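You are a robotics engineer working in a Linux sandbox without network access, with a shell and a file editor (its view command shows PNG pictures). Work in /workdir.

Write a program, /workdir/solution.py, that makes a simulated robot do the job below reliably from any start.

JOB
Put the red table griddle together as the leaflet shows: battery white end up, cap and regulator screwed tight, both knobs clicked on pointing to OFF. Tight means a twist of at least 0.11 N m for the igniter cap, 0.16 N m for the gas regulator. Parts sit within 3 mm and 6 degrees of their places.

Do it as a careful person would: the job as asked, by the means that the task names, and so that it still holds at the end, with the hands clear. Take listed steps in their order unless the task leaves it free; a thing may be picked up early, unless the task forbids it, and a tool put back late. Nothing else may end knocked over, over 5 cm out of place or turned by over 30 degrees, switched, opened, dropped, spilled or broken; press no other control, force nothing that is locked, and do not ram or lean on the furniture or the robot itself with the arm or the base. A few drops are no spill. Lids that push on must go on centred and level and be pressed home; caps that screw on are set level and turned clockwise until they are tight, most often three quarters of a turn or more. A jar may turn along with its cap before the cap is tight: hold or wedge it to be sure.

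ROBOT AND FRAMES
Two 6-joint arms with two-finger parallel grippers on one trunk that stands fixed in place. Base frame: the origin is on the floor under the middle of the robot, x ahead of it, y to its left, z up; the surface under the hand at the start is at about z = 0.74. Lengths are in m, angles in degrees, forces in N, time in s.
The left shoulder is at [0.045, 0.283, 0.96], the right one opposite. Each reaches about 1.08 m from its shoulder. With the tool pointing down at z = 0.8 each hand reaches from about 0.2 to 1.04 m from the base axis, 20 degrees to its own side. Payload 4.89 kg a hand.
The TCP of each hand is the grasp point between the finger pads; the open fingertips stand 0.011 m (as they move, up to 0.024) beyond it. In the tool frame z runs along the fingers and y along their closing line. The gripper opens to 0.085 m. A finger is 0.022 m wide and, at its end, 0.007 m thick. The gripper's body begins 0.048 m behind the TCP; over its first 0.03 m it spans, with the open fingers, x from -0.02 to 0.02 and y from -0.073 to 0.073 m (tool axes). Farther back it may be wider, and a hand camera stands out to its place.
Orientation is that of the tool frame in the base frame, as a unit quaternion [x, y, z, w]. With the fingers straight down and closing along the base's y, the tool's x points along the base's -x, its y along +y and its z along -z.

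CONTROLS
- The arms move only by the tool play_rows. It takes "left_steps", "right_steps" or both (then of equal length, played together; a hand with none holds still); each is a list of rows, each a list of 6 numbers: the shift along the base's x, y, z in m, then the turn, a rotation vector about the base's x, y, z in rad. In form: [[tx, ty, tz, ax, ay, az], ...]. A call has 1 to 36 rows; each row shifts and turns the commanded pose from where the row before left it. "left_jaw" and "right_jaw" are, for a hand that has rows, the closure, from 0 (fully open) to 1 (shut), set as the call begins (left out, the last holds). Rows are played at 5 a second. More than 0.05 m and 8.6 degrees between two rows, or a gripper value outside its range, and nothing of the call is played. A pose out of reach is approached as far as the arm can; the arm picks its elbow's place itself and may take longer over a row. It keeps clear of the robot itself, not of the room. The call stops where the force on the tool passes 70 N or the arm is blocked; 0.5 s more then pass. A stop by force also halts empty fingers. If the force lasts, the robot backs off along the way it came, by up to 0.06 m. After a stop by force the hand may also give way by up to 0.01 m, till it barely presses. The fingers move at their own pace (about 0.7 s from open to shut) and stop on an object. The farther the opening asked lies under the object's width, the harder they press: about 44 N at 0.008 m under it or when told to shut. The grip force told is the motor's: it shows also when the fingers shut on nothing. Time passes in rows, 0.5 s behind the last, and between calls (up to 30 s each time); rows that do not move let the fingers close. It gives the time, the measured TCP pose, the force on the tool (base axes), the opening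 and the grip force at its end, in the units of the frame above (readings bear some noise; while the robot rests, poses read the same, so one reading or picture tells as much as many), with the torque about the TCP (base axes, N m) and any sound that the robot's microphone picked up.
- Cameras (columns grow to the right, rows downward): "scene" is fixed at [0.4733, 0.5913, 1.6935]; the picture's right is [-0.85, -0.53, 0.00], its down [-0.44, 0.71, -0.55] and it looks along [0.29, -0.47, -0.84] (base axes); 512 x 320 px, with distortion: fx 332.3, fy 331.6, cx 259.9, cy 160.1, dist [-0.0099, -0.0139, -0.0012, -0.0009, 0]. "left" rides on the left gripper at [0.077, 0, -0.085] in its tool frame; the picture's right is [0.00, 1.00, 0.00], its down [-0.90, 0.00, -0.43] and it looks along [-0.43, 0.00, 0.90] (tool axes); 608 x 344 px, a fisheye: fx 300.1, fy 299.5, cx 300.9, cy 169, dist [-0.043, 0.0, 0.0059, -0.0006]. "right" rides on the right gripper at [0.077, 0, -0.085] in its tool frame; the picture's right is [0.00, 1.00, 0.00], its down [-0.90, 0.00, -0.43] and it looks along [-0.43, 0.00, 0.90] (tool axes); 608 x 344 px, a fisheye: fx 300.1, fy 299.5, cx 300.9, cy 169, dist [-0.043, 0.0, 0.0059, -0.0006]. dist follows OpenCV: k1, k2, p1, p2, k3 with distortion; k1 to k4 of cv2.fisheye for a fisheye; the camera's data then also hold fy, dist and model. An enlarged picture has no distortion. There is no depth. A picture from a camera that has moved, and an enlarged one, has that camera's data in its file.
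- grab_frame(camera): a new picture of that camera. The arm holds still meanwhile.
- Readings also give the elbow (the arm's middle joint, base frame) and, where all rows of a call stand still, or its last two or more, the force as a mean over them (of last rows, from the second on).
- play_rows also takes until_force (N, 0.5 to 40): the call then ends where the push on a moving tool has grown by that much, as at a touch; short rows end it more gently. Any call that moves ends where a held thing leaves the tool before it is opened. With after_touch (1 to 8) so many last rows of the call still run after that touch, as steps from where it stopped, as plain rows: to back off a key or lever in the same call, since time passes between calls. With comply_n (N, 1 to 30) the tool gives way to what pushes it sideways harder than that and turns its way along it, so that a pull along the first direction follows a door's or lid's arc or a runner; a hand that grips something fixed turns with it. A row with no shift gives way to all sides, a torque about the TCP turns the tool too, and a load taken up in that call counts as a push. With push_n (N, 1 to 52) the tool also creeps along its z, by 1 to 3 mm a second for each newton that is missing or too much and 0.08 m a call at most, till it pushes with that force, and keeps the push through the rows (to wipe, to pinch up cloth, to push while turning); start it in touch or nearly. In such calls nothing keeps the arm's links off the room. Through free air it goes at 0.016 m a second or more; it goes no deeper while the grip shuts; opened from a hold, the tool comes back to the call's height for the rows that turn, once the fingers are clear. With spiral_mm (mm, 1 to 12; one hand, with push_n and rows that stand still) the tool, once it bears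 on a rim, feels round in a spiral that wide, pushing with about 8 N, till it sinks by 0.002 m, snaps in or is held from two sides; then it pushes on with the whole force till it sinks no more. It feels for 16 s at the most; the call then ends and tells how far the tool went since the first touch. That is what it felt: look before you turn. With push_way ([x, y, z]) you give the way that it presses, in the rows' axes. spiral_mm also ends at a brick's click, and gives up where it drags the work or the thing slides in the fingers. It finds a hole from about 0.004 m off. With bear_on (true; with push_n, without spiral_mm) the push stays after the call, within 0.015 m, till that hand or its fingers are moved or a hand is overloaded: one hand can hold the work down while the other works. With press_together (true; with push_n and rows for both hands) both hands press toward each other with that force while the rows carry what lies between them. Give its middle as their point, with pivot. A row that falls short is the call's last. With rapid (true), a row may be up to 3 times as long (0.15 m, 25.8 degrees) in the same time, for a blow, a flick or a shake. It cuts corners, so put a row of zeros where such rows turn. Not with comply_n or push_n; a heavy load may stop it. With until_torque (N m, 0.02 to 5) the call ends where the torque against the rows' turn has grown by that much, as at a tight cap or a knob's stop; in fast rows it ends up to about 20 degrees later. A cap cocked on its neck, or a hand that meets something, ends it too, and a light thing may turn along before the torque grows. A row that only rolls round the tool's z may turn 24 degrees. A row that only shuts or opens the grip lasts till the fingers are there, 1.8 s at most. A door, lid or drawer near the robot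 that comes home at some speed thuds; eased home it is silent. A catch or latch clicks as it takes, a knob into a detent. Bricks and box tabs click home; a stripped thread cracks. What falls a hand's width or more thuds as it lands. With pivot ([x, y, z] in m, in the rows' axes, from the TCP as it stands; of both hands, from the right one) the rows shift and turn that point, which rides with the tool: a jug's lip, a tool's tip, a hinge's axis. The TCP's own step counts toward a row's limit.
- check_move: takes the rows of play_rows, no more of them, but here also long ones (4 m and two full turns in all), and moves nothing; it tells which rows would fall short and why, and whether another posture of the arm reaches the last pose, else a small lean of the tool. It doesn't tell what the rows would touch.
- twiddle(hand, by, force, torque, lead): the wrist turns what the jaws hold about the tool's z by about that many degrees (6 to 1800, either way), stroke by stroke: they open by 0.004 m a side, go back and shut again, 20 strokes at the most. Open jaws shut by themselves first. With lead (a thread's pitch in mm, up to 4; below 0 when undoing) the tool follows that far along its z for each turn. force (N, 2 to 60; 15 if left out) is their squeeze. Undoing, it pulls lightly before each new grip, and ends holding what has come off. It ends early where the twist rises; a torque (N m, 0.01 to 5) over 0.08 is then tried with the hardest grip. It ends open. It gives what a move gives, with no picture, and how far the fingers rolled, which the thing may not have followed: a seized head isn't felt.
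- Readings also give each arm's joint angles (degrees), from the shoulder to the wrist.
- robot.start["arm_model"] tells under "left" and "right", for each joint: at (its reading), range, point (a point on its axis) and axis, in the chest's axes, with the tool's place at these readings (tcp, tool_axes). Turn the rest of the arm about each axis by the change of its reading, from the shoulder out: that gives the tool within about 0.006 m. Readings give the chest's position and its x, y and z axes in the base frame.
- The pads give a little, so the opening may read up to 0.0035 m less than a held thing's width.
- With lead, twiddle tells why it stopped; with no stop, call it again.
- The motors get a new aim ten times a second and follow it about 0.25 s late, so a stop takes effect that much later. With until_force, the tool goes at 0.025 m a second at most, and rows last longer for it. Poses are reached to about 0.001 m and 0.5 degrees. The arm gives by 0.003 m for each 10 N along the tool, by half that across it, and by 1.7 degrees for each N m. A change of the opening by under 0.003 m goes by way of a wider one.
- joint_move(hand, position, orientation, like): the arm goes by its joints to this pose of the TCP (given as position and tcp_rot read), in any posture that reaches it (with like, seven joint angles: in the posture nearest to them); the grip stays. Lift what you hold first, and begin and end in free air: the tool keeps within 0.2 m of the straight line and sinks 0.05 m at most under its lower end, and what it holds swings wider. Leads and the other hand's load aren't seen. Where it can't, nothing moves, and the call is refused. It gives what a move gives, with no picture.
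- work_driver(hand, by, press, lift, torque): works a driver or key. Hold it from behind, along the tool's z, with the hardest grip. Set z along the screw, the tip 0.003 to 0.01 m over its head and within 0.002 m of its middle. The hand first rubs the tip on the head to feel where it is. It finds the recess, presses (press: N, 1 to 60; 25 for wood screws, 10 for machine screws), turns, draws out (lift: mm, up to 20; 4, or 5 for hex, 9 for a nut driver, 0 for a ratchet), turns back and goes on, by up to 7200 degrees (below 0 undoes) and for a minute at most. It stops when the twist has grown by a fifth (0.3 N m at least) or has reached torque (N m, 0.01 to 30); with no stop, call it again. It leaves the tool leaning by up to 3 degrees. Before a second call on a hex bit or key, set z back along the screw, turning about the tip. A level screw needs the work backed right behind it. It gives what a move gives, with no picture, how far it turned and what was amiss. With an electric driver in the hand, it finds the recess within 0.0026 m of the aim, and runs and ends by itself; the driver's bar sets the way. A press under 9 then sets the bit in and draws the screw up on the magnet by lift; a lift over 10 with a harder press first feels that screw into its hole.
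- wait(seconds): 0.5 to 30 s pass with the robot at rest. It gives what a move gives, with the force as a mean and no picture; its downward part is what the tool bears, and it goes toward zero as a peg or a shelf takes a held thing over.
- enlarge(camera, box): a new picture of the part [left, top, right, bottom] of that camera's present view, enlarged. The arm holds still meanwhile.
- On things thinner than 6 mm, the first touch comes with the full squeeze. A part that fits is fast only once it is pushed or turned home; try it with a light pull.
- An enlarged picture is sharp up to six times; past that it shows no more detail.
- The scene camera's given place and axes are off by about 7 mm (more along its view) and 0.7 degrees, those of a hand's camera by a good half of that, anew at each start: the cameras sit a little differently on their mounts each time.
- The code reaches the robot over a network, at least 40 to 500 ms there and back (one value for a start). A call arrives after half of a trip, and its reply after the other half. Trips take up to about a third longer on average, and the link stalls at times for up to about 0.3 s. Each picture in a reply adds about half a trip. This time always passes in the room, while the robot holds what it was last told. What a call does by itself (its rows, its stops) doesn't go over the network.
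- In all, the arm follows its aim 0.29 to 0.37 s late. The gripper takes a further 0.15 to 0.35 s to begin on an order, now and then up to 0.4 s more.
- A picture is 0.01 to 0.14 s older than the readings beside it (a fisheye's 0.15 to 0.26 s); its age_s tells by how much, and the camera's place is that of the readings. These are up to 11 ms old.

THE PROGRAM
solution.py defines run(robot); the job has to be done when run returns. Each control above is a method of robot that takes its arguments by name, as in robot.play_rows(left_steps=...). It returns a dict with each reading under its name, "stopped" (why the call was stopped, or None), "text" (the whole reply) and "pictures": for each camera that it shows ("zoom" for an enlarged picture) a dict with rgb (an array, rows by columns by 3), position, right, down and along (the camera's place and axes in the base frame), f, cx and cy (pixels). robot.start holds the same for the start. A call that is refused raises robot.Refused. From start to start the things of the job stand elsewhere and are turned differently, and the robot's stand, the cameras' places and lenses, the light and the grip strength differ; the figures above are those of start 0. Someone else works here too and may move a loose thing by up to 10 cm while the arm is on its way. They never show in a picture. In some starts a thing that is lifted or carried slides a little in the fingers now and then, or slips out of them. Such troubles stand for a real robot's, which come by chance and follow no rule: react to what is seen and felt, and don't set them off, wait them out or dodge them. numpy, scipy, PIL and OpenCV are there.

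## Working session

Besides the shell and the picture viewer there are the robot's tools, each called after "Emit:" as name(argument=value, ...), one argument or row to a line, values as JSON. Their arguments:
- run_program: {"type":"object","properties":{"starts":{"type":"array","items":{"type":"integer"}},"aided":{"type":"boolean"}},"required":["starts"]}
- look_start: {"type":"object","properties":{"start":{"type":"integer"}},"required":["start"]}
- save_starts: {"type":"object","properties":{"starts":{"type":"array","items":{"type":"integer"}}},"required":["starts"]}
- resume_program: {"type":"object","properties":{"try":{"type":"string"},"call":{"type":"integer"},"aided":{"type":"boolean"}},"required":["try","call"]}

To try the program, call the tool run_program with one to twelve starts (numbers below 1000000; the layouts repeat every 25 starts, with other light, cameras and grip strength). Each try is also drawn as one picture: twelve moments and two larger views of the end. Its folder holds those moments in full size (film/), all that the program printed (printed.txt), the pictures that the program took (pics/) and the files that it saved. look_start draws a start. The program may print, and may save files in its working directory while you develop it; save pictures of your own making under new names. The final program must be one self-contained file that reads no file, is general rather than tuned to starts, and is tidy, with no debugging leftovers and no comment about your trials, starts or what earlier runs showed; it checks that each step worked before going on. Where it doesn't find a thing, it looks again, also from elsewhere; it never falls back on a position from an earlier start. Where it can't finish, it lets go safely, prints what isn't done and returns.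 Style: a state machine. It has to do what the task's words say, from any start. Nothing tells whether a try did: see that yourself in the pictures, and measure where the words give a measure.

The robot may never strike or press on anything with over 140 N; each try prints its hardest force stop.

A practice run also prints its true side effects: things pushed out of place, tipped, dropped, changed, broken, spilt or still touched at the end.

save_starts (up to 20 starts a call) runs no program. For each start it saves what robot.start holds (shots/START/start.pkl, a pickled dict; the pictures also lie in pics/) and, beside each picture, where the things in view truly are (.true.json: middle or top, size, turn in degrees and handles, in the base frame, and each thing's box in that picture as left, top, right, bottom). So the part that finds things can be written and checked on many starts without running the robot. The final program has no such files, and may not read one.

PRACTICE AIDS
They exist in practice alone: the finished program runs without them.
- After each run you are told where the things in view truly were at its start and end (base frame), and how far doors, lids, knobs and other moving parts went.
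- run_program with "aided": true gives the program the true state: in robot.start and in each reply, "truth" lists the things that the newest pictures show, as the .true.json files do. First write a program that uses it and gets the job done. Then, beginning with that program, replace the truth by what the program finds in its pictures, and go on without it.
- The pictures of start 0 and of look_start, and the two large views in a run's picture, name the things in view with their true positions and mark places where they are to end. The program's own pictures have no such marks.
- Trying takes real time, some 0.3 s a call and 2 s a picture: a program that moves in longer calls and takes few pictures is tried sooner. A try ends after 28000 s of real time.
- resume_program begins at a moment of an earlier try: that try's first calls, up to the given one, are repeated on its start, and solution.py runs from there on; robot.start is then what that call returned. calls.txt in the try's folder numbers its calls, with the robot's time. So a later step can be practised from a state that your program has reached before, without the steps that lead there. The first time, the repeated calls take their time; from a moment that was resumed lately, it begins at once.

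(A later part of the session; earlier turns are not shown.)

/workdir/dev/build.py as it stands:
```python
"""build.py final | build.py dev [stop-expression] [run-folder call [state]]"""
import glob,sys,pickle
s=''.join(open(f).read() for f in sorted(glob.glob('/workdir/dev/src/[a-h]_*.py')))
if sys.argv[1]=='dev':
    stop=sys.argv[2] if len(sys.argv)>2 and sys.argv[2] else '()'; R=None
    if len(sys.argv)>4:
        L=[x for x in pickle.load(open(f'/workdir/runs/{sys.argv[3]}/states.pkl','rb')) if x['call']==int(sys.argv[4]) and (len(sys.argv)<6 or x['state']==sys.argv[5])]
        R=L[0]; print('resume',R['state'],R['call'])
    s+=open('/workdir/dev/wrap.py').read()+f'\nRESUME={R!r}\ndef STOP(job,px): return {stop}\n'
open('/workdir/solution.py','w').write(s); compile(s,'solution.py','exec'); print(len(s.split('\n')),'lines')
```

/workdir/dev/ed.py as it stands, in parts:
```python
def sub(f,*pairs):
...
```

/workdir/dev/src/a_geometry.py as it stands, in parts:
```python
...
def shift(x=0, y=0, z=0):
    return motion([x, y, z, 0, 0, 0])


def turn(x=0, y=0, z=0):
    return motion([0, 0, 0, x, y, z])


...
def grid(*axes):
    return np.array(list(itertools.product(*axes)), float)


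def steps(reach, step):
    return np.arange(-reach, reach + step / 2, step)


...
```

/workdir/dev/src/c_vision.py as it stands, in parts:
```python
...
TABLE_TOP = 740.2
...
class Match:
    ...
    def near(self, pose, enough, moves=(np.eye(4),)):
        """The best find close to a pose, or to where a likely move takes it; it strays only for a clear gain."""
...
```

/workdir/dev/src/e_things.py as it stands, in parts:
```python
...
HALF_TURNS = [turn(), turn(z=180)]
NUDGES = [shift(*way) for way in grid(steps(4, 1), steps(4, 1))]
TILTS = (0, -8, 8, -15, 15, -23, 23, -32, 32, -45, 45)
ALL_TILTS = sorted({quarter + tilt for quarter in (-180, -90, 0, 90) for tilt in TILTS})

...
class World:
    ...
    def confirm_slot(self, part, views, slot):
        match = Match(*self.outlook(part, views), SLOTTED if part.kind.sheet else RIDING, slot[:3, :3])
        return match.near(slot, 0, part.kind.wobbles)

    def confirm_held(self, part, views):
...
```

```bash
cd /workdir/dev; python - <<'E'
from ed import sub
sub('e',("""NUDGES = [shift(*way) for way in grid(steps(4, 1), steps(4, 1))]
""","""NUDGES = [shift(*way) for way in grid(steps(4, 1), steps(4, 1))]
LEANS = [turn(y=lean) for lean in steps(10, 1)]
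"""),("""        return match.near(slot, 0, part.kind.wobbles)
""","""        in_block = part.kind.sheet and slot[2, 3] < TABLE_TOP + 10
        return match.near(slot, 0, LEANS if in_block else part.kind.wobbles)
"""))
E
cat src/d_hand.py src/f_plans.py; cat wrap.py
```

```text
# ---------------------------------------------------------------- the arms

WIDE_BOX, NEAR_BOX = [131, 2, 471, 342], [186, 110, 416, 340]
STILL = [0.0] * 6


class Trouble(Exception):
    """A step did not work."""


def heading(tool):
    """The turn of the closing line about the upright."""
    return np.degrees(np.arctan2(-tool[..., 0, 1], tool[..., 1, 1]))


def raised(pose, height):
    return shift(z=height) @ pose


def withdrawn(tool, height):
    """The tool raised along the faces of its pads."""
    way = UP - tool[2, 1] * tool[:3, 1]
    return shift(*way * height / way[2]) @ tool


def swing_and_twist(tool):
    """The lean of a tool as a rotation vector, and its turn about the upright without that lean."""
    swing = unit(np.cross(tool[:3, 2], UP)) * angle(tool[:3, 2], -UP)
    return np.r_[swing[:2], heading(turn(*-swing) @ tool)]


def between(start, end, share):
    """A pose on the way; the twist never passes the wrist's end stop."""
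    x, y, twist = (1 - share) * swing_and_twist(start) + share * swing_and_twist(end)
    return shift(*((1 - share) * start + share * end)[:3, 3]) @ turn(x, y) @ turn(z=twist) @ DOWN


def rows_between(start, end, step):
    swing = sum(norm(rotvec(between(start, end, share + 0.25) @ inv(between(start, end, share))))
                for share in (0, 0.25, 0.5, 0.75))
    count = int(max(norm(end[:3, 3] - start[:3, 3]) / step, swing / min(7, 0.3 * step))) + 1
    poses = [between(start, end, share) for share in np.linspace(0, 1, count + 1)]
    return [np.r_[(b - a)[:3, 3] / 1000, np.radians(rotvec(b @ inv(a)))].tolist() for a, b in zip(poses, poses[1:])]


def in_step(rows, arm):
    """The rows for a point that lies at arm from the TCP and moves with the tool."""
    for row in rows:
        swung = moved(turn(*np.degrees(row[3:])), arm)
        yield np.r_[row[:3] + (swung - arm) / 1000, row[3:]]
        arm = swung


class Hand:
    """One arm with its gripper and camera. Its pose is the reading, corrected by the last picture's place."""

    def __init__(self, robot, side, sounds):
        self.robot, self.side, self.sounds = robot, side, sounds
        self.sign = 1 if side == 'left' else -1
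        axes = np.array(robot.start['chest axes']).T
        self.shoulder = 1000 * (axes @ robot.start['arm_model'][side]['point'][0] + robot.start['chest position'])
        self.mount, self.tint, self.bias = CAMERA, None, np.eye(4)
        self.partner = self.span = None     # the other hand and its pose on this one, while both carry one thing
        self.read(robot.start)
        self.home = shift(540, 560 * self.sign, TABLE_TOP + 300) @ DOWN

    def read(self, reply):
        self.reading = np.eye(4)
        self.reading[:3, :3] = Rotation.from_quat(reply[self.side + '_tcp_rot']).as_matrix()
        self.reading[:3, 3] = 1000 * np.array(reply[self.side + '_position'])
        self.opening = 1000 * reply[self.side + '_gripper_width']
        self.force = np.array(reply[self.side + '_wrist_force'])
        self.moment = 1000 * np.array(reply[self.side + '_moment'])
        self.stopped, self.text = reply['stopped'] or '', reply['text']
        if self.partner:
            self.partner.read(reply)

    def call(self, control, **options):
        """Runs a control, and notes the snap of a knob that clicks on and the pop of one that comes loose."""
        reply = control(**options)
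        self.sounds += re.findall('snap|pop', ' '.join(re.findall('heard: .*', reply['text'])))
        return reply

    @property
    def pose(self):
        return self.bias @ self.reading

    def reaches(self, tools):
        """Whether the arm gets to these poses without stretching out or meeting the wrist's end stop."""
        wrist = tools[..., :3, 3] - 242 * tools[..., :3, 2] - self.shoulder
        out = np.maximum(norm(wrist[..., :2], axis=-1), 134)
        pan = np.arctan2(wrist[..., 1], wrist[..., 0]) + self.sign * np.arcsin(133.7 / out)
        ahead = np.stack([np.cos(pan), np.sin(pan), 0 * pan], -1)
        wrist = wrist - 100 * unit(np.cross(tools[..., :3, 2], np.cross(UP, ahead)))
        roll = np.maximum(np.abs(heading(tools) - np.degrees(pan)), np.abs(heading(tools)))
        return (out > 330) & (np.hypot((wrist * ahead).sum(-1), wrist[..., 2]) < 808) & (roll < 160)

    def drawn_in(self, tool):
        """The pose, moved toward the shoulder as far as the reach needs."""
        inward = unit((self.shoulder - tool[:3, 3]) * [1, 1, 0])
        return next(filter(self.reaches, (shift(*way * inward) @ tool for way in range(0, 60, 3))), tool)

    def leaning(self, point, yaw, offset, leans):
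        """The pose at an offset from a point, pointing down and leaning outward as the reach needs; or None."""
        tool = shift(*point) @ turn(z=yaw) @ DOWN @ shift(*offset)
        outward = np.cross(unit((point - self.shoulder) * [1, 1, 0]), UP)
        return next(filter(self.reaches, (about(point, np.r_[0, 0, 0, lean * outward]) @ tool for lean in leans)), None)

    def pair(self, partner):
        self.partner, self.span = partner, partner and inv(self.pose) @ partner.pose

    def play(self, rows, opening=None, catch_up=STILL, **options):
        """Plays rows. A partner keeps in step, and adds catch_up to each of its own."""
        if opening is not None:
            options[self.side + '_jaw'] = float(np.clip(1 - opening / 85, 0, 1))
        for part in np.array_split(rows, (len(rows) + 35) // 36):
            options[self.side + '_steps'] = part.tolist()
            if self.partner:
                alongside = in_step(part, (self.partner.pose - self.pose)[:3, 3])
                options[self.partner.side + '_steps'] = np.add(list(alongside), catch_up).tolist()
            self.read(self.call(self.robot.play_rows, **options))
            if self.stopped:
                break

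    def move(self, *poses, step=45.0, **options):
        """Goes through the poses, halting at each; tells whether it got to the end."""
        rows = []
        for start, end in zip((self.pose,) + poses, poses):
            rows += [STILL] * bool(rows) + rows_between(start, end, step)
        self.play(rows, catch_up=np.r_[self.ways_left(self.pose)[-1] / 1000 / len(rows), 0, 0, 0], **options)
        return not self.stopped

    def ways_left(self, pose):
        """The shifts that this hand and its partner lack, for this one to be at a pose; they keep their distance."""
        ways = [(pose - self.pose)[:3, 3]]
        if self.partner:
            way, along = (pose @ self.span - self.partner.pose)[:3, 3], unit((self.partner.pose - self.pose)[:3, 3])
            ways.append(way + (ways[0] - way) @ along * along)
        return np.array(ways)

    def height_over(self, pose):
        return -self.ways_left(pose)[:, 2].min()

    def go(self, *poses, **options):
        allowed = 8 if self.move(*poses, **options) else 3
        if norm((self.pose - poses[-1])[:3, 3]) > allowed:
            raise Trouble(f'the {self.side} hand fell short: {self.stopped or "out of reach"}')

    def settle(self, pose, within):
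        """Makes up for the arm's scatter."""
        for _ in range(4):
            ways = self.ways_left(pose)
            if norm(ways[:, :2], axis=1).max() < within and np.abs(ways[:, 2]).max() < 1.5:
                break
            self.go(pose)

    def bear_down(self, push, rows=[STILL] * 4, **options):
        self.play(rows, push_n=push, push_way=[0, 0, -1], **options)

    def leverage(self, point):
        """The level way from a point to where the tool's load bears, times that load."""
        return np.cross(UP, self.moment + np.cross(self.pose[:3, 3] - point, self.force))

    def set_jaws(self, opening):
        self.play([STILL], opening)

    def holds(self, width):
        return 'left the tool' not in self.stopped and all(
            abs(hand.opening - width) < min(3.5, 0.65 * width) for hand in (self, self.partner or self))

    def screw(self, by, **options):
        """Turns what lies between the fingers; gives how far they rolled."""
        self.read(self.call(self.robot.twiddle, hand=self.side, by=by, **options))
        return abs(float(re.search(r'fingers rolled: (\S+)', self.text)[1]))

    def picture(self, box):
        return self.call(self.robot.enlarge, camera=self.side, box=box)['pictures']['zoom']

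    def look(self):
        view = View(self.picture(WIDE_BOX), self.mount, self.tint)
        self.tint, self.bias = view.tint, view.tool @ inv(self.reading)
        return view.among([(hand_shape(self.opening, False), view.tool, 0.7)])


# ---------------------------------------------------------------- choosing a hold

CARRY_HEIGHT = TABLE_TOP + 100
MEETING = np.array([700, 0, TABLE_TOP + 200])
Purpose = enum.Enum('Purpose', 'SEAT STAGE PASS BRACE SLIDE DRAG')


@dataclass
class Stance:
    """A hand holding the part at one of its poses."""
    hand: Hand
    hold: Hold
    pose: np.ndarray
    cost: float = 0.0
    spare: float = 20.0     # how much wider than the part the jaws may be

    @property
    def tool(self):
        return self.pose @ self.hold.tool


@dataclass
class Plan:
    purpose: Purpose
    pick: Stance
    put: Stance
    then: 'Plan' = None     # how the other hand goes on

    @property
    def cost(self):
        return self.pick.cost + self.put.cost + (self.then.cost if self.then else 0)


def stances(hand, hold, poses, lean=47, slope=32, lift=True):
    """Those of the part's poses at which a hand reaches it with this hold, the least awkward first."""
    tools = poses @ hold.tool
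    leans = np.degrees(np.arccos(np.clip(-tools[:, 2, 2], -1, 1)))
    slopes = np.degrees(np.arcsin(np.abs(tools[:, 2, 1]).clip(0, 1)))
    good = (leans < lean + 1) & (slopes < slope)
    if not good.any():
        return []
    tops = tools.copy()
    tops[:, 2, 3] += np.maximum(CARRY_HEIGHT - poses[:, 2, 3], 30) if lift else 50
    good &= hand.reaches(tools) & hand.reaches(tops)
    costs = leans / 16 + slopes / 8 + np.abs(heading(tools) + 15 * hand.sign) / 60
    return [Stance(hand, hold, poses[i], costs[i]) for i in np.argsort(costs) if good[i]]


def detour(hand, pose):
    """The cost of using a hand at a pose: on the other's side of the table, or when it is cleared away."""
    return np.clip(hand.sign * (40 - pose[1, 3]) / 30, 0, 2) + 0.5 * (norm((hand.pose - hand.home)[:3, 3]) < 20)


def handy(hand, kind, pose):
    """Whether a hand reaches a part at a pose with a plain hold and little lean."""
    lean, poses = 0 if kind.lead else min(15, kind.lean / 1.5), pose @ np.array(kind.same)
    return any(stances(hand, hold, poses, lean, 3) for hold in kind.plain_holds)


def meeting(giver, first, second):
    """The part's pose between the arms at which two tools on it lean alike, each toward its own side."""
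    up, left = -unit(first[:3, 2] + second[:3, 2]), giver.sign * unit(second[:3, 2] - first[:3, 2])
    pose = shift(*MEETING)
    pose[:3, :3] = [np.cross(left, up), left, up]
    return pose @ shift(*-(first + second)[:3, 3] / 2)


class Planner:
    """Finds the next move for a part that lies at a pose."""

    def __init__(self, world, hands, part, pose, lift=True):
        self.world, self.hands, self.part, self.kind, self.pose, self.lift = world, hands, part, part.kind, pose, lift
        poses = pose @ np.array(self.kind.same)
        holds = () if self.kind.sheet and self.tucked_under() else self.kind.holds
        picks = (stances(hand, hold, poses, slope=48, lift=lift) for hand in hands for hold in holds)
        self.picks = [options for options in picks if options]
        for stance in itertools.chain(*self.picks):
            stance.cost += stance.hold.cost + detour(stance.hand, pose)
        self.pick = lru_cache(None)(lambda index: self.clearest(self.picks[index], (20, 14, 9, 6)))

    def tucked_under(self):
        gaps = [self.world.gap(self.part.shape, raised(self.pose, height), self.part) for height in (0, 15, 30, 45)]
        return min(gaps) < min(gaps[0], 0) - 2.5

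    def clearest(self, options, spares, fits=lambda pose: True):
        """The best of the stances in which the hand is clear of everything, or None."""
        best = None
        for stance in options:
            hold = stance.hold
            if best and best.cost <= stance.cost:
                break
            if self.world.gap(hand_shape(hold.width, False), stance.tool, self.part) < 0.8 or not fits(stance.pose):
                continue
            for spare in (10, 7) if hold.flat else spares:
                shape, cost = hand_shape(hold.width + spare), stance.cost + max(spares[0] - spare, 0) / 8
                if (not best or cost < best.cost) and shape.lowest(stance.tool) > TABLE_TOP + 0.8:
                    gap = min(self.world.gaps(shape, stance.tool, [self.part], 5))
                    if gap > 0.8 and (not best or cost + (5 - gap) / 2 < best.cost):
                        best = replace(stance, cost=cost + (5 - gap) / 2, spare=spare)
        return best

    def move(self, purpose, goals, lean=47, fits=lambda pose: True):
        """The best way for one hand to take the part to one of the poses goals(hold), or None."""
        options, best, least = [], None, np.inf
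        for index, (first, *_) in enumerate(self.picks):
            poses = np.reshape(goals(first.hold), (-1, 4, 4))
            puts = stances(first.hand, first.hold, poses, lean, lift=self.lift)
            if puts:
                options.append((first.cost + puts[0].cost, index, puts))
        for bound, index, puts in sorted(options):
            pick = bound < least and self.pick(index)
            put = pick and pick.cost + puts[0].cost < least and self.clearest(puts, (9,), fits)
            if put and pick.cost + put.cost < least:
                best, least = Plan(purpose, pick, put), pick.cost + put.cost
        return best

    def after(self, plan):
        return Planner(self.world, self.hands, self.part, plan.put.pose)

    def seats(self):
        return raised(self.world.seat(self.part), self.kind.rest) @ np.array(self.kind.same)

    def seat(self):
        seats = self.seats()
        return self.move(Purpose.SEAT, lambda hold: seats, self.kind.lean)

    def seat_together(self):
        """The right hand and then the left take a heavy part on opposite sides of its middle."""
        planners = {hand.side: Planner(self.world, [hand], self.part, self.pose) for hand in self.hands}
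        plans, seats = [], self.seats()
        for x, y, z in {hold.point for hold in self.kind.holds if hold.point[1] > 0}:
            lead = planners['left'].move(Purpose.SEAT, lambda hold: seats if hold.point == (x, y, z) else [])
            brace = planners['right'].move(Purpose.BRACE, lambda hold: seats if hold.point == (-x, -y, z) else [])
            if lead and brace:
                plans.append(replace(brace, then=lead))
        return min(plans, key=attrgetter('cost'), default=None)

    def stage(self, upright, go_on):
        """A move to a free spot on the table from which go_on finds the way."""
        for spot in self.world.free_spots(self.part):
            turns = shift(*spot, TABLE_TOP) @ np.array(ROUND)[:, None]
            plan = self.move(Purpose.STAGE, lambda hold: turns @ self.kind.rests(hold, upright),
                             fits=lambda pose: self.world.room(self.part, pose) > 12)
            if plan and go_on(self.after(plan)):
                return plan
        return None

    def hand_over(self):
        """A way in which one hand picks up a long part and the other takes it over and seats it."""
        plans = []
        for giver, taker in itertools.permutations(self.hands) if self.part.shape.radius > 60 else ():
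            order = sorted((options[0].cost, index) for index, options in enumerate(self.picks)
                           if options[0].hand is giver)
            picks = list(itertools.islice(filter(None, (self.pick(index) for _, index in order)), 12))
            if not picks:
                continue
            puts = filter(None, (stances(taker, hold, self.seats()) for hold in self.kind.holds))
            puts = sorted(puts, key=lambda options: options[0].cost + options[0].hold.cost)
            puts = list(itertools.islice(filter(None, (self.clearest(options, (9,)) for options in puts)), 24))
            for pick, put, same in itertools.product(picks, puts, self.kind.same):
                first, second = pick.hold.tool, same @ put.hold.tool
                if 40 < angle(first[:3, 2], second[:3, 2]) < 125:
                    pose = meeting(giver, first, second)
                    give, take = Stance(giver, pick.hold, pose), Stance(taker, put.hold, pose @ same)
                    if giver.reaches(give.tool) and taker.reaches(take.tool):
                        plans.append(Plan(Purpose.PASS, pick, give, Plan(Purpose.SEAT, take, put)))
        plans.sort(key=lambda plan: plan.pick.cost + plan.then.put.cost + plan.then.put.hold.cost)
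        return next((plan for plan in plans if self.apart(plan.put, plan.then.pick)), None)

    @staticmethod
    def apart(give, take):
        first, second = (hand_shape(stance.hold.width + stance.spare) for stance in (give, take))
        return all(clearance(first, give.tool, second, take.tool @ shift(z=-back), 10) > 7 for back in (0, 20, 40))

    def presses(self):
        """The stances in which shut fingers bear on the part's middle, the least awkward first."""
        middle, options = moved(self.pose, self.part.shape.centre), []
        for hand, yaw, lean in itertools.product(self.hands, (0, -45, 45, -90, 90), (0, 15, 35)):
            tool = hand.leaning(middle + 6 * UP, yaw, (0, 0, -fingertip(0)), [lean])
            if tool is not None:
                hold = Hold(tuple(self.part.shape.centre), inv(self.pose) @ tool, turn(), 0, 0, False)
                options.append(Stance(hand, hold, self.pose, lean / 16 + abs(yaw) / 60 + detour(hand, self.pose)))
        return sorted(options, key=attrgetter('cost'))

    def drags(self, yaw, presses):
        """The plans for drawing a sheet straight along by a fingertip, to each place where it then lies flat."""
        world, part, planned = self.world, self.part, 1

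        def margins(pose):
            return np.array([world.room(part, pose), part.shape.distance(pose, world.clutter).min(initial=30)])

        def clear(press, way):
            tool = way @ press.tool
            return press.hand.reaches(tool) and world.gap(hand_shape(0), tool, part, within=4) > 2

        least = np.minimum(margins(self.pose), (0, 25)) - 2.5
        ways = (shift(*moved(turn(z=heading(self.pose) + yaw), (length, 0, 0))) for length in range(0, 341, 20))
        ways = list(itertools.takewhile(lambda way: (margins(way @ self.pose) > least).all(), ways))
        for press in itertools.takewhile(lambda _: planned < len(ways), presses):
            for way in list(itertools.takewhile(partial(clear, press), ways))[planned:]:
                goal, planned = world.laid_flat(part, way @ self.pose), planned + 1
                room = world.room(part, goal)
                if room > -0.5:
                    cost = planned / 3 - room / 5 + norm(moved(goal, part.shape.centre)[:2] - MEETING[:2]) / 60
                    yield Plan(Purpose.DRAG, press, replace(press, pose=goal, cost=cost))

    def drag(self, legs):
        """The first of up to so many drags after which a sheet can be picked up, or None."""
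        presses = self.presses()
        ways = [way for yaw in range(0, 360, 15) if (way := list(self.drags(yaw, presses)))]
        for plan in sorted(itertools.chain(*ways), key=attrgetter('cost')):
            after = self.after(plan)
            if any(map(after.pick, range(len(after.picks)))) and after.lifted_way():
                return plan
        ends = [way[-1] for way in sorted(ways, key=len, reverse=True)[:8] if legs > 1 and len(way) > 4]
        return next((plan for plan in ends if self.after(plan).drag(legs - 1)), None)

    def short_way(self):
        return self.seat() or self.stage(True, Planner.seat) or self.hand_over()

    def lifted_way(self):
        return self.short_way() or self.stage(False, Planner.short_way)

    def any_way(self):
        if self.kind.heavy:
            return self.seat_together()
        lying_sheet = self.kind.sheet and abs(self.pose[2, 0]) > 0.5
        return self.lifted_way() or (self.drag(2) or self.drag(3) if lying_sheet else None)


# ======================= development wrapper (not part of the final program)
import pickle, base64, time, sys, traceback
np.set_printoptions(suppress=True, linewidth=200)
def _v(T): return None if T is None else np.round(np.r_[T[:3,3],rotvec(T)],1)
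class _Proxy:
    def __init__(s, r, n): s._r=r; s.n=n; s.start=r.start; s.Refused=r.Refused; s.truth=None; s.pic=None; s.clock=0
    def __getattr__(s, name):
        f=getattr(s._r,name)
        def call(**k):
            s.n+=1; r=f(**k); s.truth=r.get('truth') or s.truth; s.clock=r.get('clock',s.clock)
            if name in('enlarge','grab_frame'):
                s.pic=list(r['pictures'].values())[0]; return r
            h=k.get('hand') or ('left' if 'left_steps' in k else 'right')
            t=[l[:150] for l in r['text'].split('\n') if not l.startswith(('left_','right_','chest','clock','left joints','right joints'))]
            o={a:(round(b,2) if isinstance(b,float) else b) for a,b in k.items() if not a.endswith('_steps') and a!='hand'}
            if 'push_n' in k: t.append(f"M={r[h+'_moment']}")
            if 'left_steps' in k and 'right_steps' in k: t.append(f"R p={np.round(np.array(r['right_position'])*1000,1)} F={r['right_wrist_force']} w={r['right_gripper_width']*1000:.1f}")
            _log(f"   #{s.n} t={r['clock']:.0f} {h[0]} {name[:4]} n={len(k.get(h+'_steps',[]))} {o or ''} p={np.round(np.array(r[h+'_position'])*1000,1)} F={r[h+'_wrist_force']} w={r[h+'_gripper_width']*1000:.1f} g={r[h+'_gripper_force']} {t or ''}")
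            return r
        return call
_LOG=open('log.txt','w')
def _log(*a): print(*a,file=_LOG,flush=True)
def _dplan(p,kind):
    st=lambda s: dict(vars(s),hand=s.hand.side,hold=[i for i,h in enumerate(kind.holds) if h is s.hold][0])
    try: return p and dict(purpose=p.purpose.name,pick=st(p.pick),put=st(p.put),then=_dplan(p.then,kind))
    except IndexError: return None
def _lplan(d,kind,H):
    st=lambda s: Stance(**dict(s,hand=H[s['hand']],hold=kind.holds[s['hold']]))
    return d and Plan(Purpose[d['purpose']],st(d['pick']),st(d['put']),_lplan(d['then'],kind,H))
def _dump(job):
    W=job.world; H=job.hands
    ref=lambda b: None if b is None else b.side if isinstance(b,Hand) else W.things.index(b)
    return dict(things=[dict({k:v for k,v in vars(t).items() if k not in('kind','shape','seat')},base=ref(t.base)) for t in W.things],table=W.table,clutter=W.clutter,surveyed=W.surveyed,
        hands={h:{k:v for k,v in vars(x).items() if k not in('robot','sounds','partner')} for h,x in H.items()},helper=job.helper and job.helper.side,partner=bool(job.hand.partner),hand=job.hand.side,part=ref(job.part),sled=ref(job.sled),
        plan=job.part and _dplan(job.plan,job.part.kind),rest={k:v for k,v in vars(job).items() if k not in('robot','world','hands','hand','part','sled','plan','sounds','helper','search') and not callable(v)})
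def _load(d,robot):
    robot.start=dict(robot.start,**_START0) if robot else None
    job=Job(robot); W=job.world; H=job.hands
    ref=lambda b: None if b is None else H[b] if isinstance(b,str) else W.things[b]
    for t,x in zip(W.things,d['things']): vars(t).update(x,base=ref(x['base']))
    W.table,W.clutter,W.surveyed=d['table'],d['clutter'].reshape(-1,3),d['surveyed']
    for h,x in d['hands'].items(): vars(H[h]).update(x)
    job.hand=H[d['hand']]; job.part=ref(d['part']); job.sled=ref(d['sled']); vars(job).update(d['rest'])
    job.helper=H.get(d.get('helper')); job.hand.partner=job.helper if d.get('partner') else None
    job.plan=d['plan'] and _lplan(d['plan'],job.part.kind,H)
    return job
def _pack(x):
    if isinstance(x,np.ndarray): return ('ND',x.tolist(),str(x.dtype))
    if isinstance(x,np.generic): return x.item()
    if isinstance(x,dict): return {k:_pack(v) for k,v in x.items()}
    if isinstance(x,list): return [_pack(v) for v in x]
    return x
def _unpack(x):
    if isinstance(x,tuple) and x and x[0]=='ND': return np.array(x[1],x[2])
    if isinstance(x,dict): return {k:_unpack(v) for k,v in x.items()}
    if isinstance(x,list): return [_unpack(v) for v in x]
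    return x
def _st(s): return f"{s.hand.side[0]} w{s.hold.width}+{s.spare} c{s.cost:.1f} lean{angle(-s.tool[:3,2],UP):.0f} hd{heading(s.tool):.0f} at{s.tool[:3,3].round()}"
def _pl(p): return 'none' if p is None else f"{p.purpose.name} [{_st(p.pick)}] -> [{_st(p.put)}]"+(' then '+_pl(p.then) if p.then else '')
_START0={}
def run(robot):
    R=_unpack(RESUME); px=_Proxy(robot,R['call'] if R else 0)
    if R: _START0.update(R['start'])
    start0=R['start'] if R else {k:robot.start[k] for k in('arm_model','chest axes','chest position')}
    job=_load(R['job'],px) if R else Job(px); states=[]; looks=[]; W=job.world; cur=['']
    confirm0,hunt0,look0=World.confirm,World.hunt,Hand.look
    def logged(f0):
      def confirm(w,t,views,*a,**k):
        t0=time.process_time(); m,T=f0(w,t,views,*a,**k)
        _log(f"      confirm {t.kind.name} m={m:.2f} d={_v(inv(t.pose)@T)} at {T[:3,3].round()} {time.process_time()-t0:.1f}s")
        if looks: looks[-1]['fits'].append((t.kind.name,T,m))
        return m,T
      return confirm
    def hunt(w,t,views,tumbled):
        t0=time.process_time(); m,T=hunt0(w,t,views,tumbled)
        if m>.3 or tumbled: _log(f"      hunt{'T' if tumbled else ''} {t.kind.name} m={m:.2f} at {None if T is None else moved(T,t.shape.centre).round()} up {None if T is None else T[2,:3].round(2)} {time.process_time()-t0:.1f}s")
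        return m,T
    def look(hand):
        v=look0(hand); pic=dict(px.pic); pic['rgb']=cv2.imencode('.png',pic['rgb'])[1]
        looks.append(dict(n=px.n,state=cur[0],pic=pic,hand=hand.side,job=_dump(job),truth=px.truth,fits=[])); _log(f"   #{px.n} look {hand.side[0]}"); return v
    lev0=Hand.leverage
    def lev(h,p): r=lev0(h,p); _log('      leverage',r.round(),'F',h.force); return r
    Hand.leverage=lev
    World.confirm,World.confirm_held,World.hunt,Hand.look=logged(confirm0),logged(World.confirm_held),hunt,look
    def traced(st,f):
        def g():
            if st.name in STOP(job,px): print('STOP at',st.name,px.n); return State.DONE
            cur[0]=st.name; states.append(dict(call=px.n,state=st.name,job=_dump(job),start=start0))
            _log(f"{st.name} #{px.n} {job.part and job.part.kind.name} {'slide '+job.sled.kind.name if job.sled else ''}")
            k=len(looks); plan=job.plan; t0=time.process_time()
            try: return f()
            except (Trouble,px.Refused) as e: _log('!!! TROUBLE',e); print('#',px.n,end=' '); raise
            except Exception: _log('!!! CRASH',traceback.format_exc()); raise
            finally:
                if job.plan is not plan and st.name=='APPROACH': _log('      plan',_pl(job.plan),f'{time.process_time()-t0:.1f}s')
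                for l in looks[k:]: l['after']=_dump(job); pickle.dump(l,open(f"look{l['n']:03d}.pkl",'wb')); l['pic']=None
                pickle.dump(_pack(states),open('states.pkl','wb'))
        return g
    if 'DROP' in STOP(job,px):
        # practice only: let a part fall on the way now and then, to exercise the recovery
        rng=np.random.default_rng(int(abs(px.start['left_position'][0])*1e4)+px.n); carry0=job.carry; dropped=[]
        def carry():
            h=job.hand; p=job.part
            if p in dropped or job.helper or job.plan.purpose is not Purpose.SEAT: return carry0()
            dropped.append(p)
            if rng.random()>DROP_P(p.kind): return carry0()
            got=[]; h.play=lambda rows,*a,**k: got.extend(rows); h.go=h.move; job.travel(raised(job.goal_tool(),p.kind.entry+15)); del h.play,h.go
            top=next((i for i,r in enumerate(got) if r==STILL),1); k=int(min(len(got)-1,top+rng.choice([-1,0,1,2,3,4,5,6,8,10]))); k=max(k,1)
            h.play(got[:k]); at=h.pose[:3,3].copy(); h.play(got[k:k+3],p.kind.width+3.5 if hasattr(p.kind,'width') else job.plan.pick.hold.width+3.5)
            h.play([STILL],job.plan.pick.hold.width+20); h.play([STILL]*2,0); _log('DROPPED',p.kind.name,at.round()); print('DROPPED',p.kind.name,px.n)
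            job.feel_hold(); return State.AIM
        job.carry=carry
    only=[x for x in STOP(job,px) if isinstance(x,tuple) and x[0]=='ONLY']
    if only:
        for i,p in enumerate(W.parts): p.done=i not in only[0][1:]
    if 'NOSCREW' in STOP(job,px):
        def screw():
            h=job.straddle().hand; h.screw(200,torque=job.part.kind.twist,lead=job.part.kind.lead); job.let_go(); job.part.done=True; return State.CHOOSE
        job.screw=screw
    if 'SKEW' in STOP(job,px):
        # practice only: aim the plate a little wrong, to exercise the feeling round
        aim0=job.aim; rng2=np.random.default_rng(int(abs(px.start['right_position'][0])*1e4))
        def aim():
            if job.helper and job.tries==0 and rng2.random()<.5:
                e=rng2.normal(0,1,3)*[1.2,1.2,.4]; _log('SKEW',e.round(2)); job.part.local=job.part.local@motion([e[0],e[1],0,0,0,e[2]])
            r=aim0()
            if job.part.kind.sheet and job.tries==0 and job.part.attempts==1 and job.plan.purpose is Purpose.SEAT and rng2.random()<.75:
                e=[rng2.normal(0,.25),rng2.choice([-1,1])*rng2.uniform(1,3),0]; _log('SKEW',np.round(e,2)); job.part.local=job.part.local@shift(*e)
            return r
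        job.aim=aim
    for st in State:
        if st is not State.DONE: setattr(job,st.name.lower(),traced(st,getattr(job,st.name.lower())))
    job.run(State[R['state']] if R else State.CALIBRATE)
    print('clock',px.clock,'calls',px.n,'cpu',round(time.process_time()))
def DROP_P(kind): return .8
```

```bash
cd /workdir/dev; python build.py dev "list(State.__members__) if job.troubles>9 or px.n>650 else ()"; df -h /workdir | tail -1
```

```text
2446 lines
/dev/vda        252G  4.8G   77G   6% /
```

Emit:
run_program(
  starts=[103,105,108,110,126,127,131,136],
  aided=true,
)

```text
start 103: the program ran to its end; ended at 901 s after 312 calls; force stops 0; side effects: none; picture: runs/033_start103/film.png
truly, at the start (base frame, m): table griddle body middle [0.859, 0.101, 0.781], turned -87.0 degrees; burner tube middle [0.727, -0.089, 0.749], turned -87.0 degrees; burner tube middle [0.72, -0.152, 0.749], turned -93.0 degrees; igniter battery middle [0.901, -0.153, 0.771], turned -66.0 degrees; short wind guard middle [0.938, 0.428, 0.772], turned -96.0 degrees; short wind guard middle [0.978, 0.424, 0.772], turned -96.0 degrees; long wind guard middle [1.018, 0.42, 0.772], turned -96.0 degrees; drip cup middle [1.023, -0.165, 0.76], turned -100.0 degrees; small cooking plate middle [0.735, 0.428, 0.759], turned -97.0 degrees; control knob middle [0.693, -0.213, 0.75], turned -56.0 degrees; control knob middle [0.774, -0.351, 0.75], turned -113.0 degrees; igniter cap middle [0.758, -0.267, 0.75], turned -115.0 degrees; gas regulator middle [0.867, -0.345, 0.765], turned -95.0 degrees
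truly, at the end (base frame, m): table griddle body middle [0.79, 0.099, 0.781], turned -87.0 degrees; burner tube middle [0.799, 0.159, 0.783], turned -87.0 degrees; burner tube middle [0.804, 0.039, 0.783], turned -87.0 degrees; igniter battery middle [0.663, 0.202, 0.781], turned -61.0 degrees; short wind guard middle [0.793, 0.244, 0.8], turned 3.0 degrees; short wind guard middle [0.81, -0.047, 0.8], turned 3.0 degrees; long wind guard middle [0.895, 0.138, 0.8], turned -87.0 degrees; drip cup middle [0.923, 0.003, 0.786], turned -86.0 degrees; small cooking plate middle [0.814, 0.1, 0.827], turned -87.0 degrees; control knob middle [0.671, 0.05, 0.798], turned -87.0 degrees; control knob middle [0.667, 0.135, 0.798], turned -88.0 degrees; igniter cap middle [0.663, 0.202, 0.798], turned -145.0 degrees; gas regulator middle [0.674, -0.017, 0.815], turned -87.0 degrees; orange napkin middle [0.725, -0.641, 0.746]; folded grey t-shirt middle [0.443, 0.774, 0.771], turned 1.0 degrees; folded grey t-shirt middle [0.439, 0.783, 0.75], turned -1.0 degrees
The griddle is put together.
clock 900.6 calls 312 cpu 90

start 105: the program ran to its end; ended at 788 s after 318 calls; force stops 0; side effects: none; picture: runs/033_start105/film.png
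truly, at the start (base frame, m): table griddle body middle [0.799, 0.092, 0.781], turned -91.0 degrees; burner tube middle [0.763, -0.119, 0.749], turned -89.0 degrees; burner tube middle [0.758, -0.172, 0.749], turned -89.0 degrees; igniter battery middle [0.907, -0.187, 0.771], turned -94.0 degrees; short wind guard middle [0.922, 0.411, 0.772], turned -103.0 degrees; short wind guard middle [0.961, 0.403, 0.772], turned -103.0 degrees; long wind guard middle [1.001, 0.394, 0.772], turned -103.0 degrees; drip cup middle [0.999, -0.168, 0.76], turned -73.0 degrees; small cooking plate middle [0.74, 0.437, 0.759], turned -92.0 degrees; control knob middle [0.755, -0.24, 0.75], turned -38.0 degrees; control knob middle [0.643, -0.231, 0.75], turned -110.0 degrees; igniter cap middle [0.848, -0.24, 0.75], turned -113.0 degrees; gas regulator middle [0.862, -0.324, 0.765], turned -107.0 degrees; battery holder middle [0.907, -0.187, 0.75], turned -94.0 degrees; orange napkin middle [0.725, -0.641, 0.746]
truly, at the end (base frame, m): table griddle body middle [0.799, 0.092, 0.781], turned -91.0 degrees; burner tube middle [0.812, 0.152, 0.783], turned -91.0 degrees; burner tube middle [0.809, 0.033, 0.783], turned -91.0 degrees; igniter battery middle [0.68, 0.204, 0.781], turned -38.0 degrees; short wind guard middle [0.812, 0.238, 0.8], turned -1.0 degrees; short wind guard middle [0.809, -0.052, 0.8], turned -1.0 degrees; long wind guard middle [0.906, 0.125, 0.8], turned 89.0 degrees; drip cup middle [0.926, -0.013, 0.786], turned -91.0 degrees; small cooking plate middle [0.822, 0.091, 0.827], turned -91.0 degrees; control knob middle [0.677, 0.051, 0.798], turned -91.0 degrees; control knob middle [0.678, 0.137, 0.798], turned -91.0 degrees; igniter cap middle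 [0.679, 0.204, 0.798], turned -150.0 degrees; gas regulator middle [0.676, -0.016, 0.815], turned -112.0 degrees; orange napkin middle [0.725, -0.641, 0.746]; folded grey t-shirt middle [0.443, 0.774, 0.771], turned 1.0 degrees; folded grey t-shirt middle [0.439, 0.783, 0.75], turned -1.0 degrees
The griddle is put together.
clock 788.0 calls 318 cpu 89

start 108: the program ran to its end; ended at 759 s after 297 calls; force stops 0; side effects: none; picture: runs/033_start108/film.png
truly, at the start (base frame, m): table griddle body middle [0.791, 0.079, 0.781], turned -96.0 degrees; burner tube middle [0.756, -0.119, 0.749], turned -92.0 degrees; burner tube middle [0.775, -0.177, 0.749], turned -84.0 degrees; igniter battery middle [0.92, -0.18, 0.771], turned -89.0 degrees; short wind guard middle [0.927, 0.394, 0.772], turned -82.0 degrees; short wind guard middle [0.966, 0.399, 0.772], turned -82.0 degrees; long wind guard middle [1.006, 0.404, 0.772], turned -82.0 degrees; drip cup middle [0.983, -0.261, 0.76], turned -102.0 degrees; small cooking plate middle [0.722, 0.449, 0.759], turned -96.0 degrees; control knob middle [0.649, -0.255, 0.75], turned -40.0 degrees; control knob middle [0.761, -0.344, 0.75], turned -143.0 degrees; igniter cap middle [0.775, -0.276, 0.75], turned -70.0 degrees; gas regulator middle [0.867, -0.307, 0.765], turned -89.0 degrees; orange napkin middle [0.725, -0.641, 0.746]; battery holder middle [0.92, -0.18, 0.75], turned -89.0 degrees
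truly, at the end (base frame, m): table griddle body middle [0.778, 0.081, 0.781], turned -96.0 degrees; burner tube middle [0.796, 0.139, 0.783], turned -96.0 degrees; burner tube middle [0.783, 0.021, 0.783], turned -96.0 degrees; igniter battery middle [0.669, 0.203, 0.781], turned -98.0 degrees; short wind guard middle [0.805, 0.225, 0.8], turned -6.0 degrees; short wind guard middle [0.773, -0.065, 0.8], turned -6.0 degrees; long wind guard middle [0.889, 0.105, 0.8], turned -96.0 degrees; drip cup middle [0.896, -0.034, 0.786], turned -96.0 degrees; small cooking plate middle [0.8, 0.079, 0.827], turned -96.0 degrees; control knob middle [0.653, 0.051, 0.798], turned -97.0 degrees; control knob middle [0.662, 0.137, 0.798], turned -97.0 degrees; igniter cap middle [0.669, 0.204, 0.798], turned -101.0 degrees; gas regulator middle [0.646, -0.015, 0.815], turned -86.0 degrees; orange napkin middle [0.725, -0.641, 0.746]; folded grey t-shirt middle [0.443, 0.774, 0.771], turned 1.0 degrees; folded grey t-shirt middle [0.439, 0.783, 0.75], turned -1.0 degrees
The griddle is put together.
clock 759.0 calls 297 cpu 92

start 110: the program ran to its end; ended at 809 s after 314 calls; force stops 0; side effects: none; picture: runs/033_start110/film.png
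truly, at the start (base frame, m): table griddle body middle [0.868, 0.082, 0.781], turned -97.0 degrees; burner tube middle [0.775, -0.124, 0.749], turned -85.0 degrees; burner tube middle [0.758, -0.187, 0.749], turned -94.0 degrees; igniter battery middle [0.938, -0.172, 0.771], turned -77.0 degrees; short wind guard middle [0.879, 0.408, 0.772], turned -96.0 degrees; short wind guard middle [0.919, 0.404, 0.772], turned -96.0 degrees; long wind guard middle [0.958, 0.399, 0.772], turned -96.0 degrees; drip cup middle [1.015, -0.188, 0.76], turned -117.0 degrees; small cooking plate middle [0.725, 0.439, 0.759], turned -95.0 degrees; control knob middle [0.771, -0.244, 0.75], turned -63.0 degrees; control knob middle [0.707, -0.338, 0.75], turned -122.0 degrees; igniter cap middle [0.89, -0.252, 0.75], turned -74.0 degrees; gas regulator middle [0.837, -0.359, 0.765], turned -86.0 degrees; orange napkin middle [0.725, -0.641, 0.746]
truly, at the end (base frame, m): table griddle body middle [0.78, 0.093, 0.781], turned -96.0 degrees; burner tube middle [0.797, 0.151, 0.783], turned -96.0 degrees; burner tube middle [0.786, 0.033, 0.783], turned -96.0 degrees; igniter battery middle [0.67, 0.214, 0.781], turned -81.0 degrees; short wind guard middle [0.806, 0.237, 0.8], turned -5.0 degrees; short wind guard middle [0.778, -0.054, 0.8], turned -6.0 degrees; long wind guard middle [0.891, 0.117, 0.8], turned -96.0 degrees; drip cup middle [0.899, -0.022, 0.786], turned -96.0 degrees; small cooking plate middle [0.802, 0.092, 0.827], turned -96.0 degrees; control knob middle [0.664, 0.148, 0.798], turned -96.0 degrees; control knob middle [0.655, 0.062, 0.798], turned -96.0 degrees; igniter cap middle [0.67, 0.214, 0.798], turned -107.0 degrees; gas regulator middle [0.649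, -0.005, 0.815], turned -90.0 degrees; orange napkin middle [0.725, -0.641, 0.746]; folded grey t-shirt middle [0.443, 0.774, 0.771], turned 1.0 degrees; folded grey t-shirt middle [0.439, 0.783, 0.75], turned -1.0 degrees
# 32 GRASP: the burner tube is not between the fingers
The griddle is put together.
clock 808.8 calls 314 cpu 104

start 126: the program ran to its end; ended at 864 s after 320 calls; force stops 0; side effects: none; picture: runs/033_start126/film.png
truly, at the start (base frame, m): table griddle body middle [0.856, 0.089, 0.781], turned -92.0 degrees; burner tube middle [0.738, -0.109, 0.749], turned -94.0 degrees; burner tube middle [0.695, -0.167, 0.749], turned -89.0 degrees; igniter battery middle [0.89, -0.148, 0.771], turned -122.0 degrees; short wind guard middle [0.92, 0.394, 0.772], turned -81.0 degrees; short wind guard middle [0.959, 0.401, 0.772], turned -81.0 degrees; long wind guard middle [0.999, 0.407, 0.772], turned -81.0 degrees; drip cup middle [0.909, -0.303, 0.76], turned -84.0 degrees; small cooking plate middle [0.752, 0.426, 0.759], turned -89.0 degrees; control knob middle [0.747, -0.235, 0.75], turned -56.0 degrees; control knob middle [0.715, -0.314, 0.75], turned -154.0 degrees; igniter cap middle [0.864, -0.237, 0.75], turned -62.0 degrees; gas regulator middle [0.843, -0.34, 0.765], turned -73.0 degrees; battery holder middle [0.89, -0.148, 0.75], turned -122.0 degrees
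truly, at the end (base frame, m): table griddle body middle [0.79, 0.091, 0.781], turned -92.0 degrees; burner tube middle [0.803, 0.15, 0.783], turned -92.0 degrees; burner tube middle [0.8, 0.031, 0.783], turned -91.0 degrees; igniter battery middle [0.672, 0.204, 0.781], turned -114.0 degrees; short wind guard middle [0.805, 0.235, 0.8], turned -2.0 degrees; short wind guard middle [0.796, -0.056, 0.8], turned -2.0 degrees; long wind guard middle [0.897, 0.123, 0.8], turned -92.0 degrees; drip cup middle [0.918, -0.015, 0.786], turned -92.0 degrees; small cooking plate middle [0.813, 0.089, 0.827], turned -92.0 degrees; control knob middle [0.667, 0.051, 0.798], turned -92.0 degrees; control knob middle [0.67, 0.137, 0.798], turned -93.0 degrees; igniter cap middle [0.672, 0.204, 0.798], turned -94.0 degrees; gas regulator middle [0.665, -0.016, 0.815], turned -64.0 degrees; orange napkin middle [0.725, -0.641, 0.746]; folded grey t-shirt middle [0.443, 0.774, 0.771], turned 1.0 degrees; folded grey t-shirt middle [0.439, 0.783, 0.75], turned -1.0 degrees
The griddle is put together.
clock 864.1 calls 320 cpu 88

start 127: the program ran to its end; ended at 865 s after 339 calls; force stops 0; side effects: none; picture: runs/033_start127/film.png
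truly, at the start (base frame, m): table griddle body middle [0.875, 0.084, 0.781], turned -88.0 degrees; burner tube middle [0.774, -0.122, 0.749], turned -94.0 degrees; burner tube middle [0.69, -0.175, 0.749], turned -90.0 degrees; igniter battery middle [0.929, -0.148, 0.771], turned -93.0 degrees; short wind guard middle [0.93, 0.368, 0.772], turned -80.0 degrees; short wind guard middle [0.969, 0.375, 0.772], turned -80.0 degrees; long wind guard middle [1.009, 0.382, 0.772], turned -80.0 degrees; drip cup middle [1.016, -0.238, 0.76], turned -59.0 degrees; small cooking plate middle [0.743, 0.463, 0.759], turned -92.0 degrees; control knob middle [0.751, -0.231, 0.75], turned -48.0 degrees; control knob middle [0.676, -0.289, 0.75], turned -137.0 degrees; igniter cap middle [0.91, -0.229, 0.75], turned -88.0 degrees; gas regulator middle [0.847, -0.36, 0.765], turned -89.0 degrees; orange napkin middle [0.725, -0.641, 0.746]; battery holder middle [0.929, -0.148, 0.75], turned -93.0 degrees
truly, at the end (base frame, m): table griddle body middle [0.796, 0.083, 0.781], turned -89.0 degrees; burner tube middle [0.807, 0.144, 0.783], turned -89.0 degrees; burner tube middle [0.81, 0.025, 0.783], turned -89.0 degrees; short wind guard middle [0.804, 0.228, 0.8], turned 1.0 degrees; short wind guard middle [0.811, -0.062, 0.8], turned 1.0 degrees; long wind guard middle [0.904, 0.122, 0.8], turned -89.0 degrees; drip cup middle [0.928, -0.016, 0.786], turned -89.0 degrees; small cooking plate middle [0.819, 0.084, 0.827], turned -89.0 degrees; control knob middle [0.676, 0.038, 0.798], turned -89.0 degrees; control knob middle [0.674, 0.124, 0.798], turned -89.0 degrees; igniter cap middle [0.672, 0.19, 0.798], turned -120.0 degrees; gas regulator middle [0.678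, -0.029, 0.815], turned -82.0 degrees; orange napkin middle [0.725, -0.641, 0.746]; folded grey t-shirt middle [0.443, 0.774, 0.771], turned 1.0 degrees; folded grey t-shirt middle [0.439, 0.783, 0.75], turned -1.0 degrees
# 270 GRASP: the cooking plate is not between the fingers
# 289 GRASP: the cooking plate is not between the fingers
The griddle is put together.
clock 864.9 calls 339 cpu 105

start 131: the program ran to its end; ended at 760 s after 302 calls; force stops 0; side effects: none; picture: runs/033_start131/film.png
truly, at the start (base frame, m): table griddle body middle [0.882, 0.077, 0.781], turned -89.0 degrees; burner tube middle [0.784, -0.111, 0.749], turned -94.0 degrees; burner tube middle [0.703, -0.165, 0.749], turned -91.0 degrees; igniter battery middle [0.919, -0.153, 0.771], turned -71.0 degrees; short wind guard middle [0.946, 0.4, 0.772], turned -86.0 degrees; short wind guard middle [0.986, 0.403, 0.772], turned -86.0 degrees; long wind guard middle [1.026, 0.406, 0.772], turned -86.0 degrees; drip cup middle [0.921, -0.227, 0.76], turned -92.0 degrees; small cooking plate middle [0.749, 0.431, 0.759], turned -88.0 degrees; control knob middle [0.65, -0.25, 0.75], turned -91.0 degrees; control knob middle [0.709, -0.356, 0.75], turned -122.0 degrees; igniter cap middle [0.823, -0.182, 0.75], turned -111.0 degrees; gas regulator middle [0.843, -0.34, 0.765], turned -117.0 degrees; orange napkin middle [0.725, -0.641, 0.746]; battery holder middle [0.919, -0.153, 0.75], turned -71.0 degrees
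truly, at the end (base frame, m): table griddle body middle [0.792, 0.076, 0.781], turned -89.0 degrees; burner tube middle [0.806, 0.016, 0.783], turned -89.0 degrees; burner tube middle [0.804, 0.136, 0.783], turned -89.0 degrees; igniter battery middle [0.669, 0.183, 0.781], turned -65.0 degrees; short wind guard middle [0.801, 0.222, 0.8], turned 1.0 degrees; short wind guard middle [0.806, -0.068, 0.8], turned 1.0 degrees; long wind guard middle [0.899, 0.114, 0.8], turned -89.0 degrees; drip cup middle [0.923, -0.025, 0.786], turned -90.0 degrees; small cooking plate middle [0.815, 0.076, 0.827], turned -89.0 degrees; control knob middle [0.671, 0.117, 0.798], turned -89.0 degrees; control knob middle [0.672, 0.031, 0.798], turned -86.0 degrees; igniter cap middle [0.669, 0.184, 0.798], turned -143.0 degrees; gas regulator middle [0.673, -0.036, 0.815], turned -112.0 degrees; folded grey t-shirt middle [0.443, 0.774, 0.771], turned 1.0 degrees; orange napkin middle [0.725, -0.641, 0.746]; folded grey t-shirt middle [0.439, 0.783, 0.75], turned -1.0 degrees
The griddle is put together.
clock 759.6 calls 302 cpu 87

start 136: the program ran to its end; ended at 1085 s after 402 calls; force stops 0; side effects: none; picture: runs/033_start136/film.png
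truly, at the start (base frame, m): table griddle body middle [0.812, 0.083, 0.781], turned -91.0 degrees; burner tube middle [0.712, -0.123, 0.749], turned -95.0 degrees; burner tube middle [0.755, -0.181, 0.749], turned -88.0 degrees; igniter battery middle [0.916, -0.128, 0.771], turned -85.0 degrees; short wind guard middle [0.926, 0.385, 0.772], turned -95.0 degrees; short wind guard middle [0.965, 0.382, 0.772], turned -95.0 degrees; long wind guard middle [1.005, 0.378, 0.772], turned -95.0 degrees; drip cup middle [0.995, -0.27, 0.76], turned -54.0 degrees; small cooking plate middle [0.728, 0.454, 0.759], turned -85.0 degrees; control knob middle [0.734, -0.248, 0.75], turned -45.0 degrees; control knob middle [0.889, -0.302, 0.75], turned -91.0 degrees; igniter cap middle [0.792, -0.269, 0.75], turned -105.0 degrees; gas regulator middle [0.818, -0.33, 0.765], turned -89.0 degrees
truly, at the end (base frame, m): table griddle body middle [0.791, 0.097, 0.781], turned -92.0 degrees; burner tube middle [0.801, 0.038, 0.783], turned -92.0 degrees; burner tube middle [0.804, 0.156, 0.783], turned -92.0 degrees; igniter battery middle [0.673, 0.211, 0.781], turned -82.0 degrees; short wind guard middle [0.807, 0.241, 0.8], turned -2.0 degrees; short wind guard middle [0.799, -0.049, 0.8], turned -2.0 degrees; long wind guard middle [0.899, 0.129, 0.8], turned -92.0 degrees; drip cup middle [0.917, -0.008, 0.786], turned -92.0 degrees; small cooking plate middle [0.813, 0.096, 0.827], turned -92.0 degrees; control knob middle [0.669, 0.058, 0.798], turned -92.0 degrees; control knob middle [0.671, 0.144, 0.798], turned -92.0 degrees; igniter cap middle [0.673, 0.211, 0.798], turned 101.0 degrees; gas regulator middle [0.666, -0.009, 0.815], turned -89.0 degrees;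 orange napkin middle [0.725, -0.64, 0.746]; folded grey t-shirt middle [0.443, 0.775, 0.771], turned 1.0 degrees; folded grey t-shirt middle [0.438, 0.783, 0.75], turned -1.0 degrees
# 70 CARRY: the right hand fell short: stopped in row 19 (right hand): the held thing left the tool; the commanded pose is now the measured one
# 88 GRASP: the fingers met something on their way to the igniter cap
# 100 GRASP: the fingers met something on their way to the igniter cap
# 115 CARRY: the right hand fell short: stopped in row 9 (right hand): the held thing left the tool; the commanded pose is now the measured one
# 316 CARRY: the left hand fell short: stopped in row 8 (left hand): the held thing left the tool; the commanded pose is now the measured one
The griddle is put together.
clock 1085.0 calls 402 cpu 194
```

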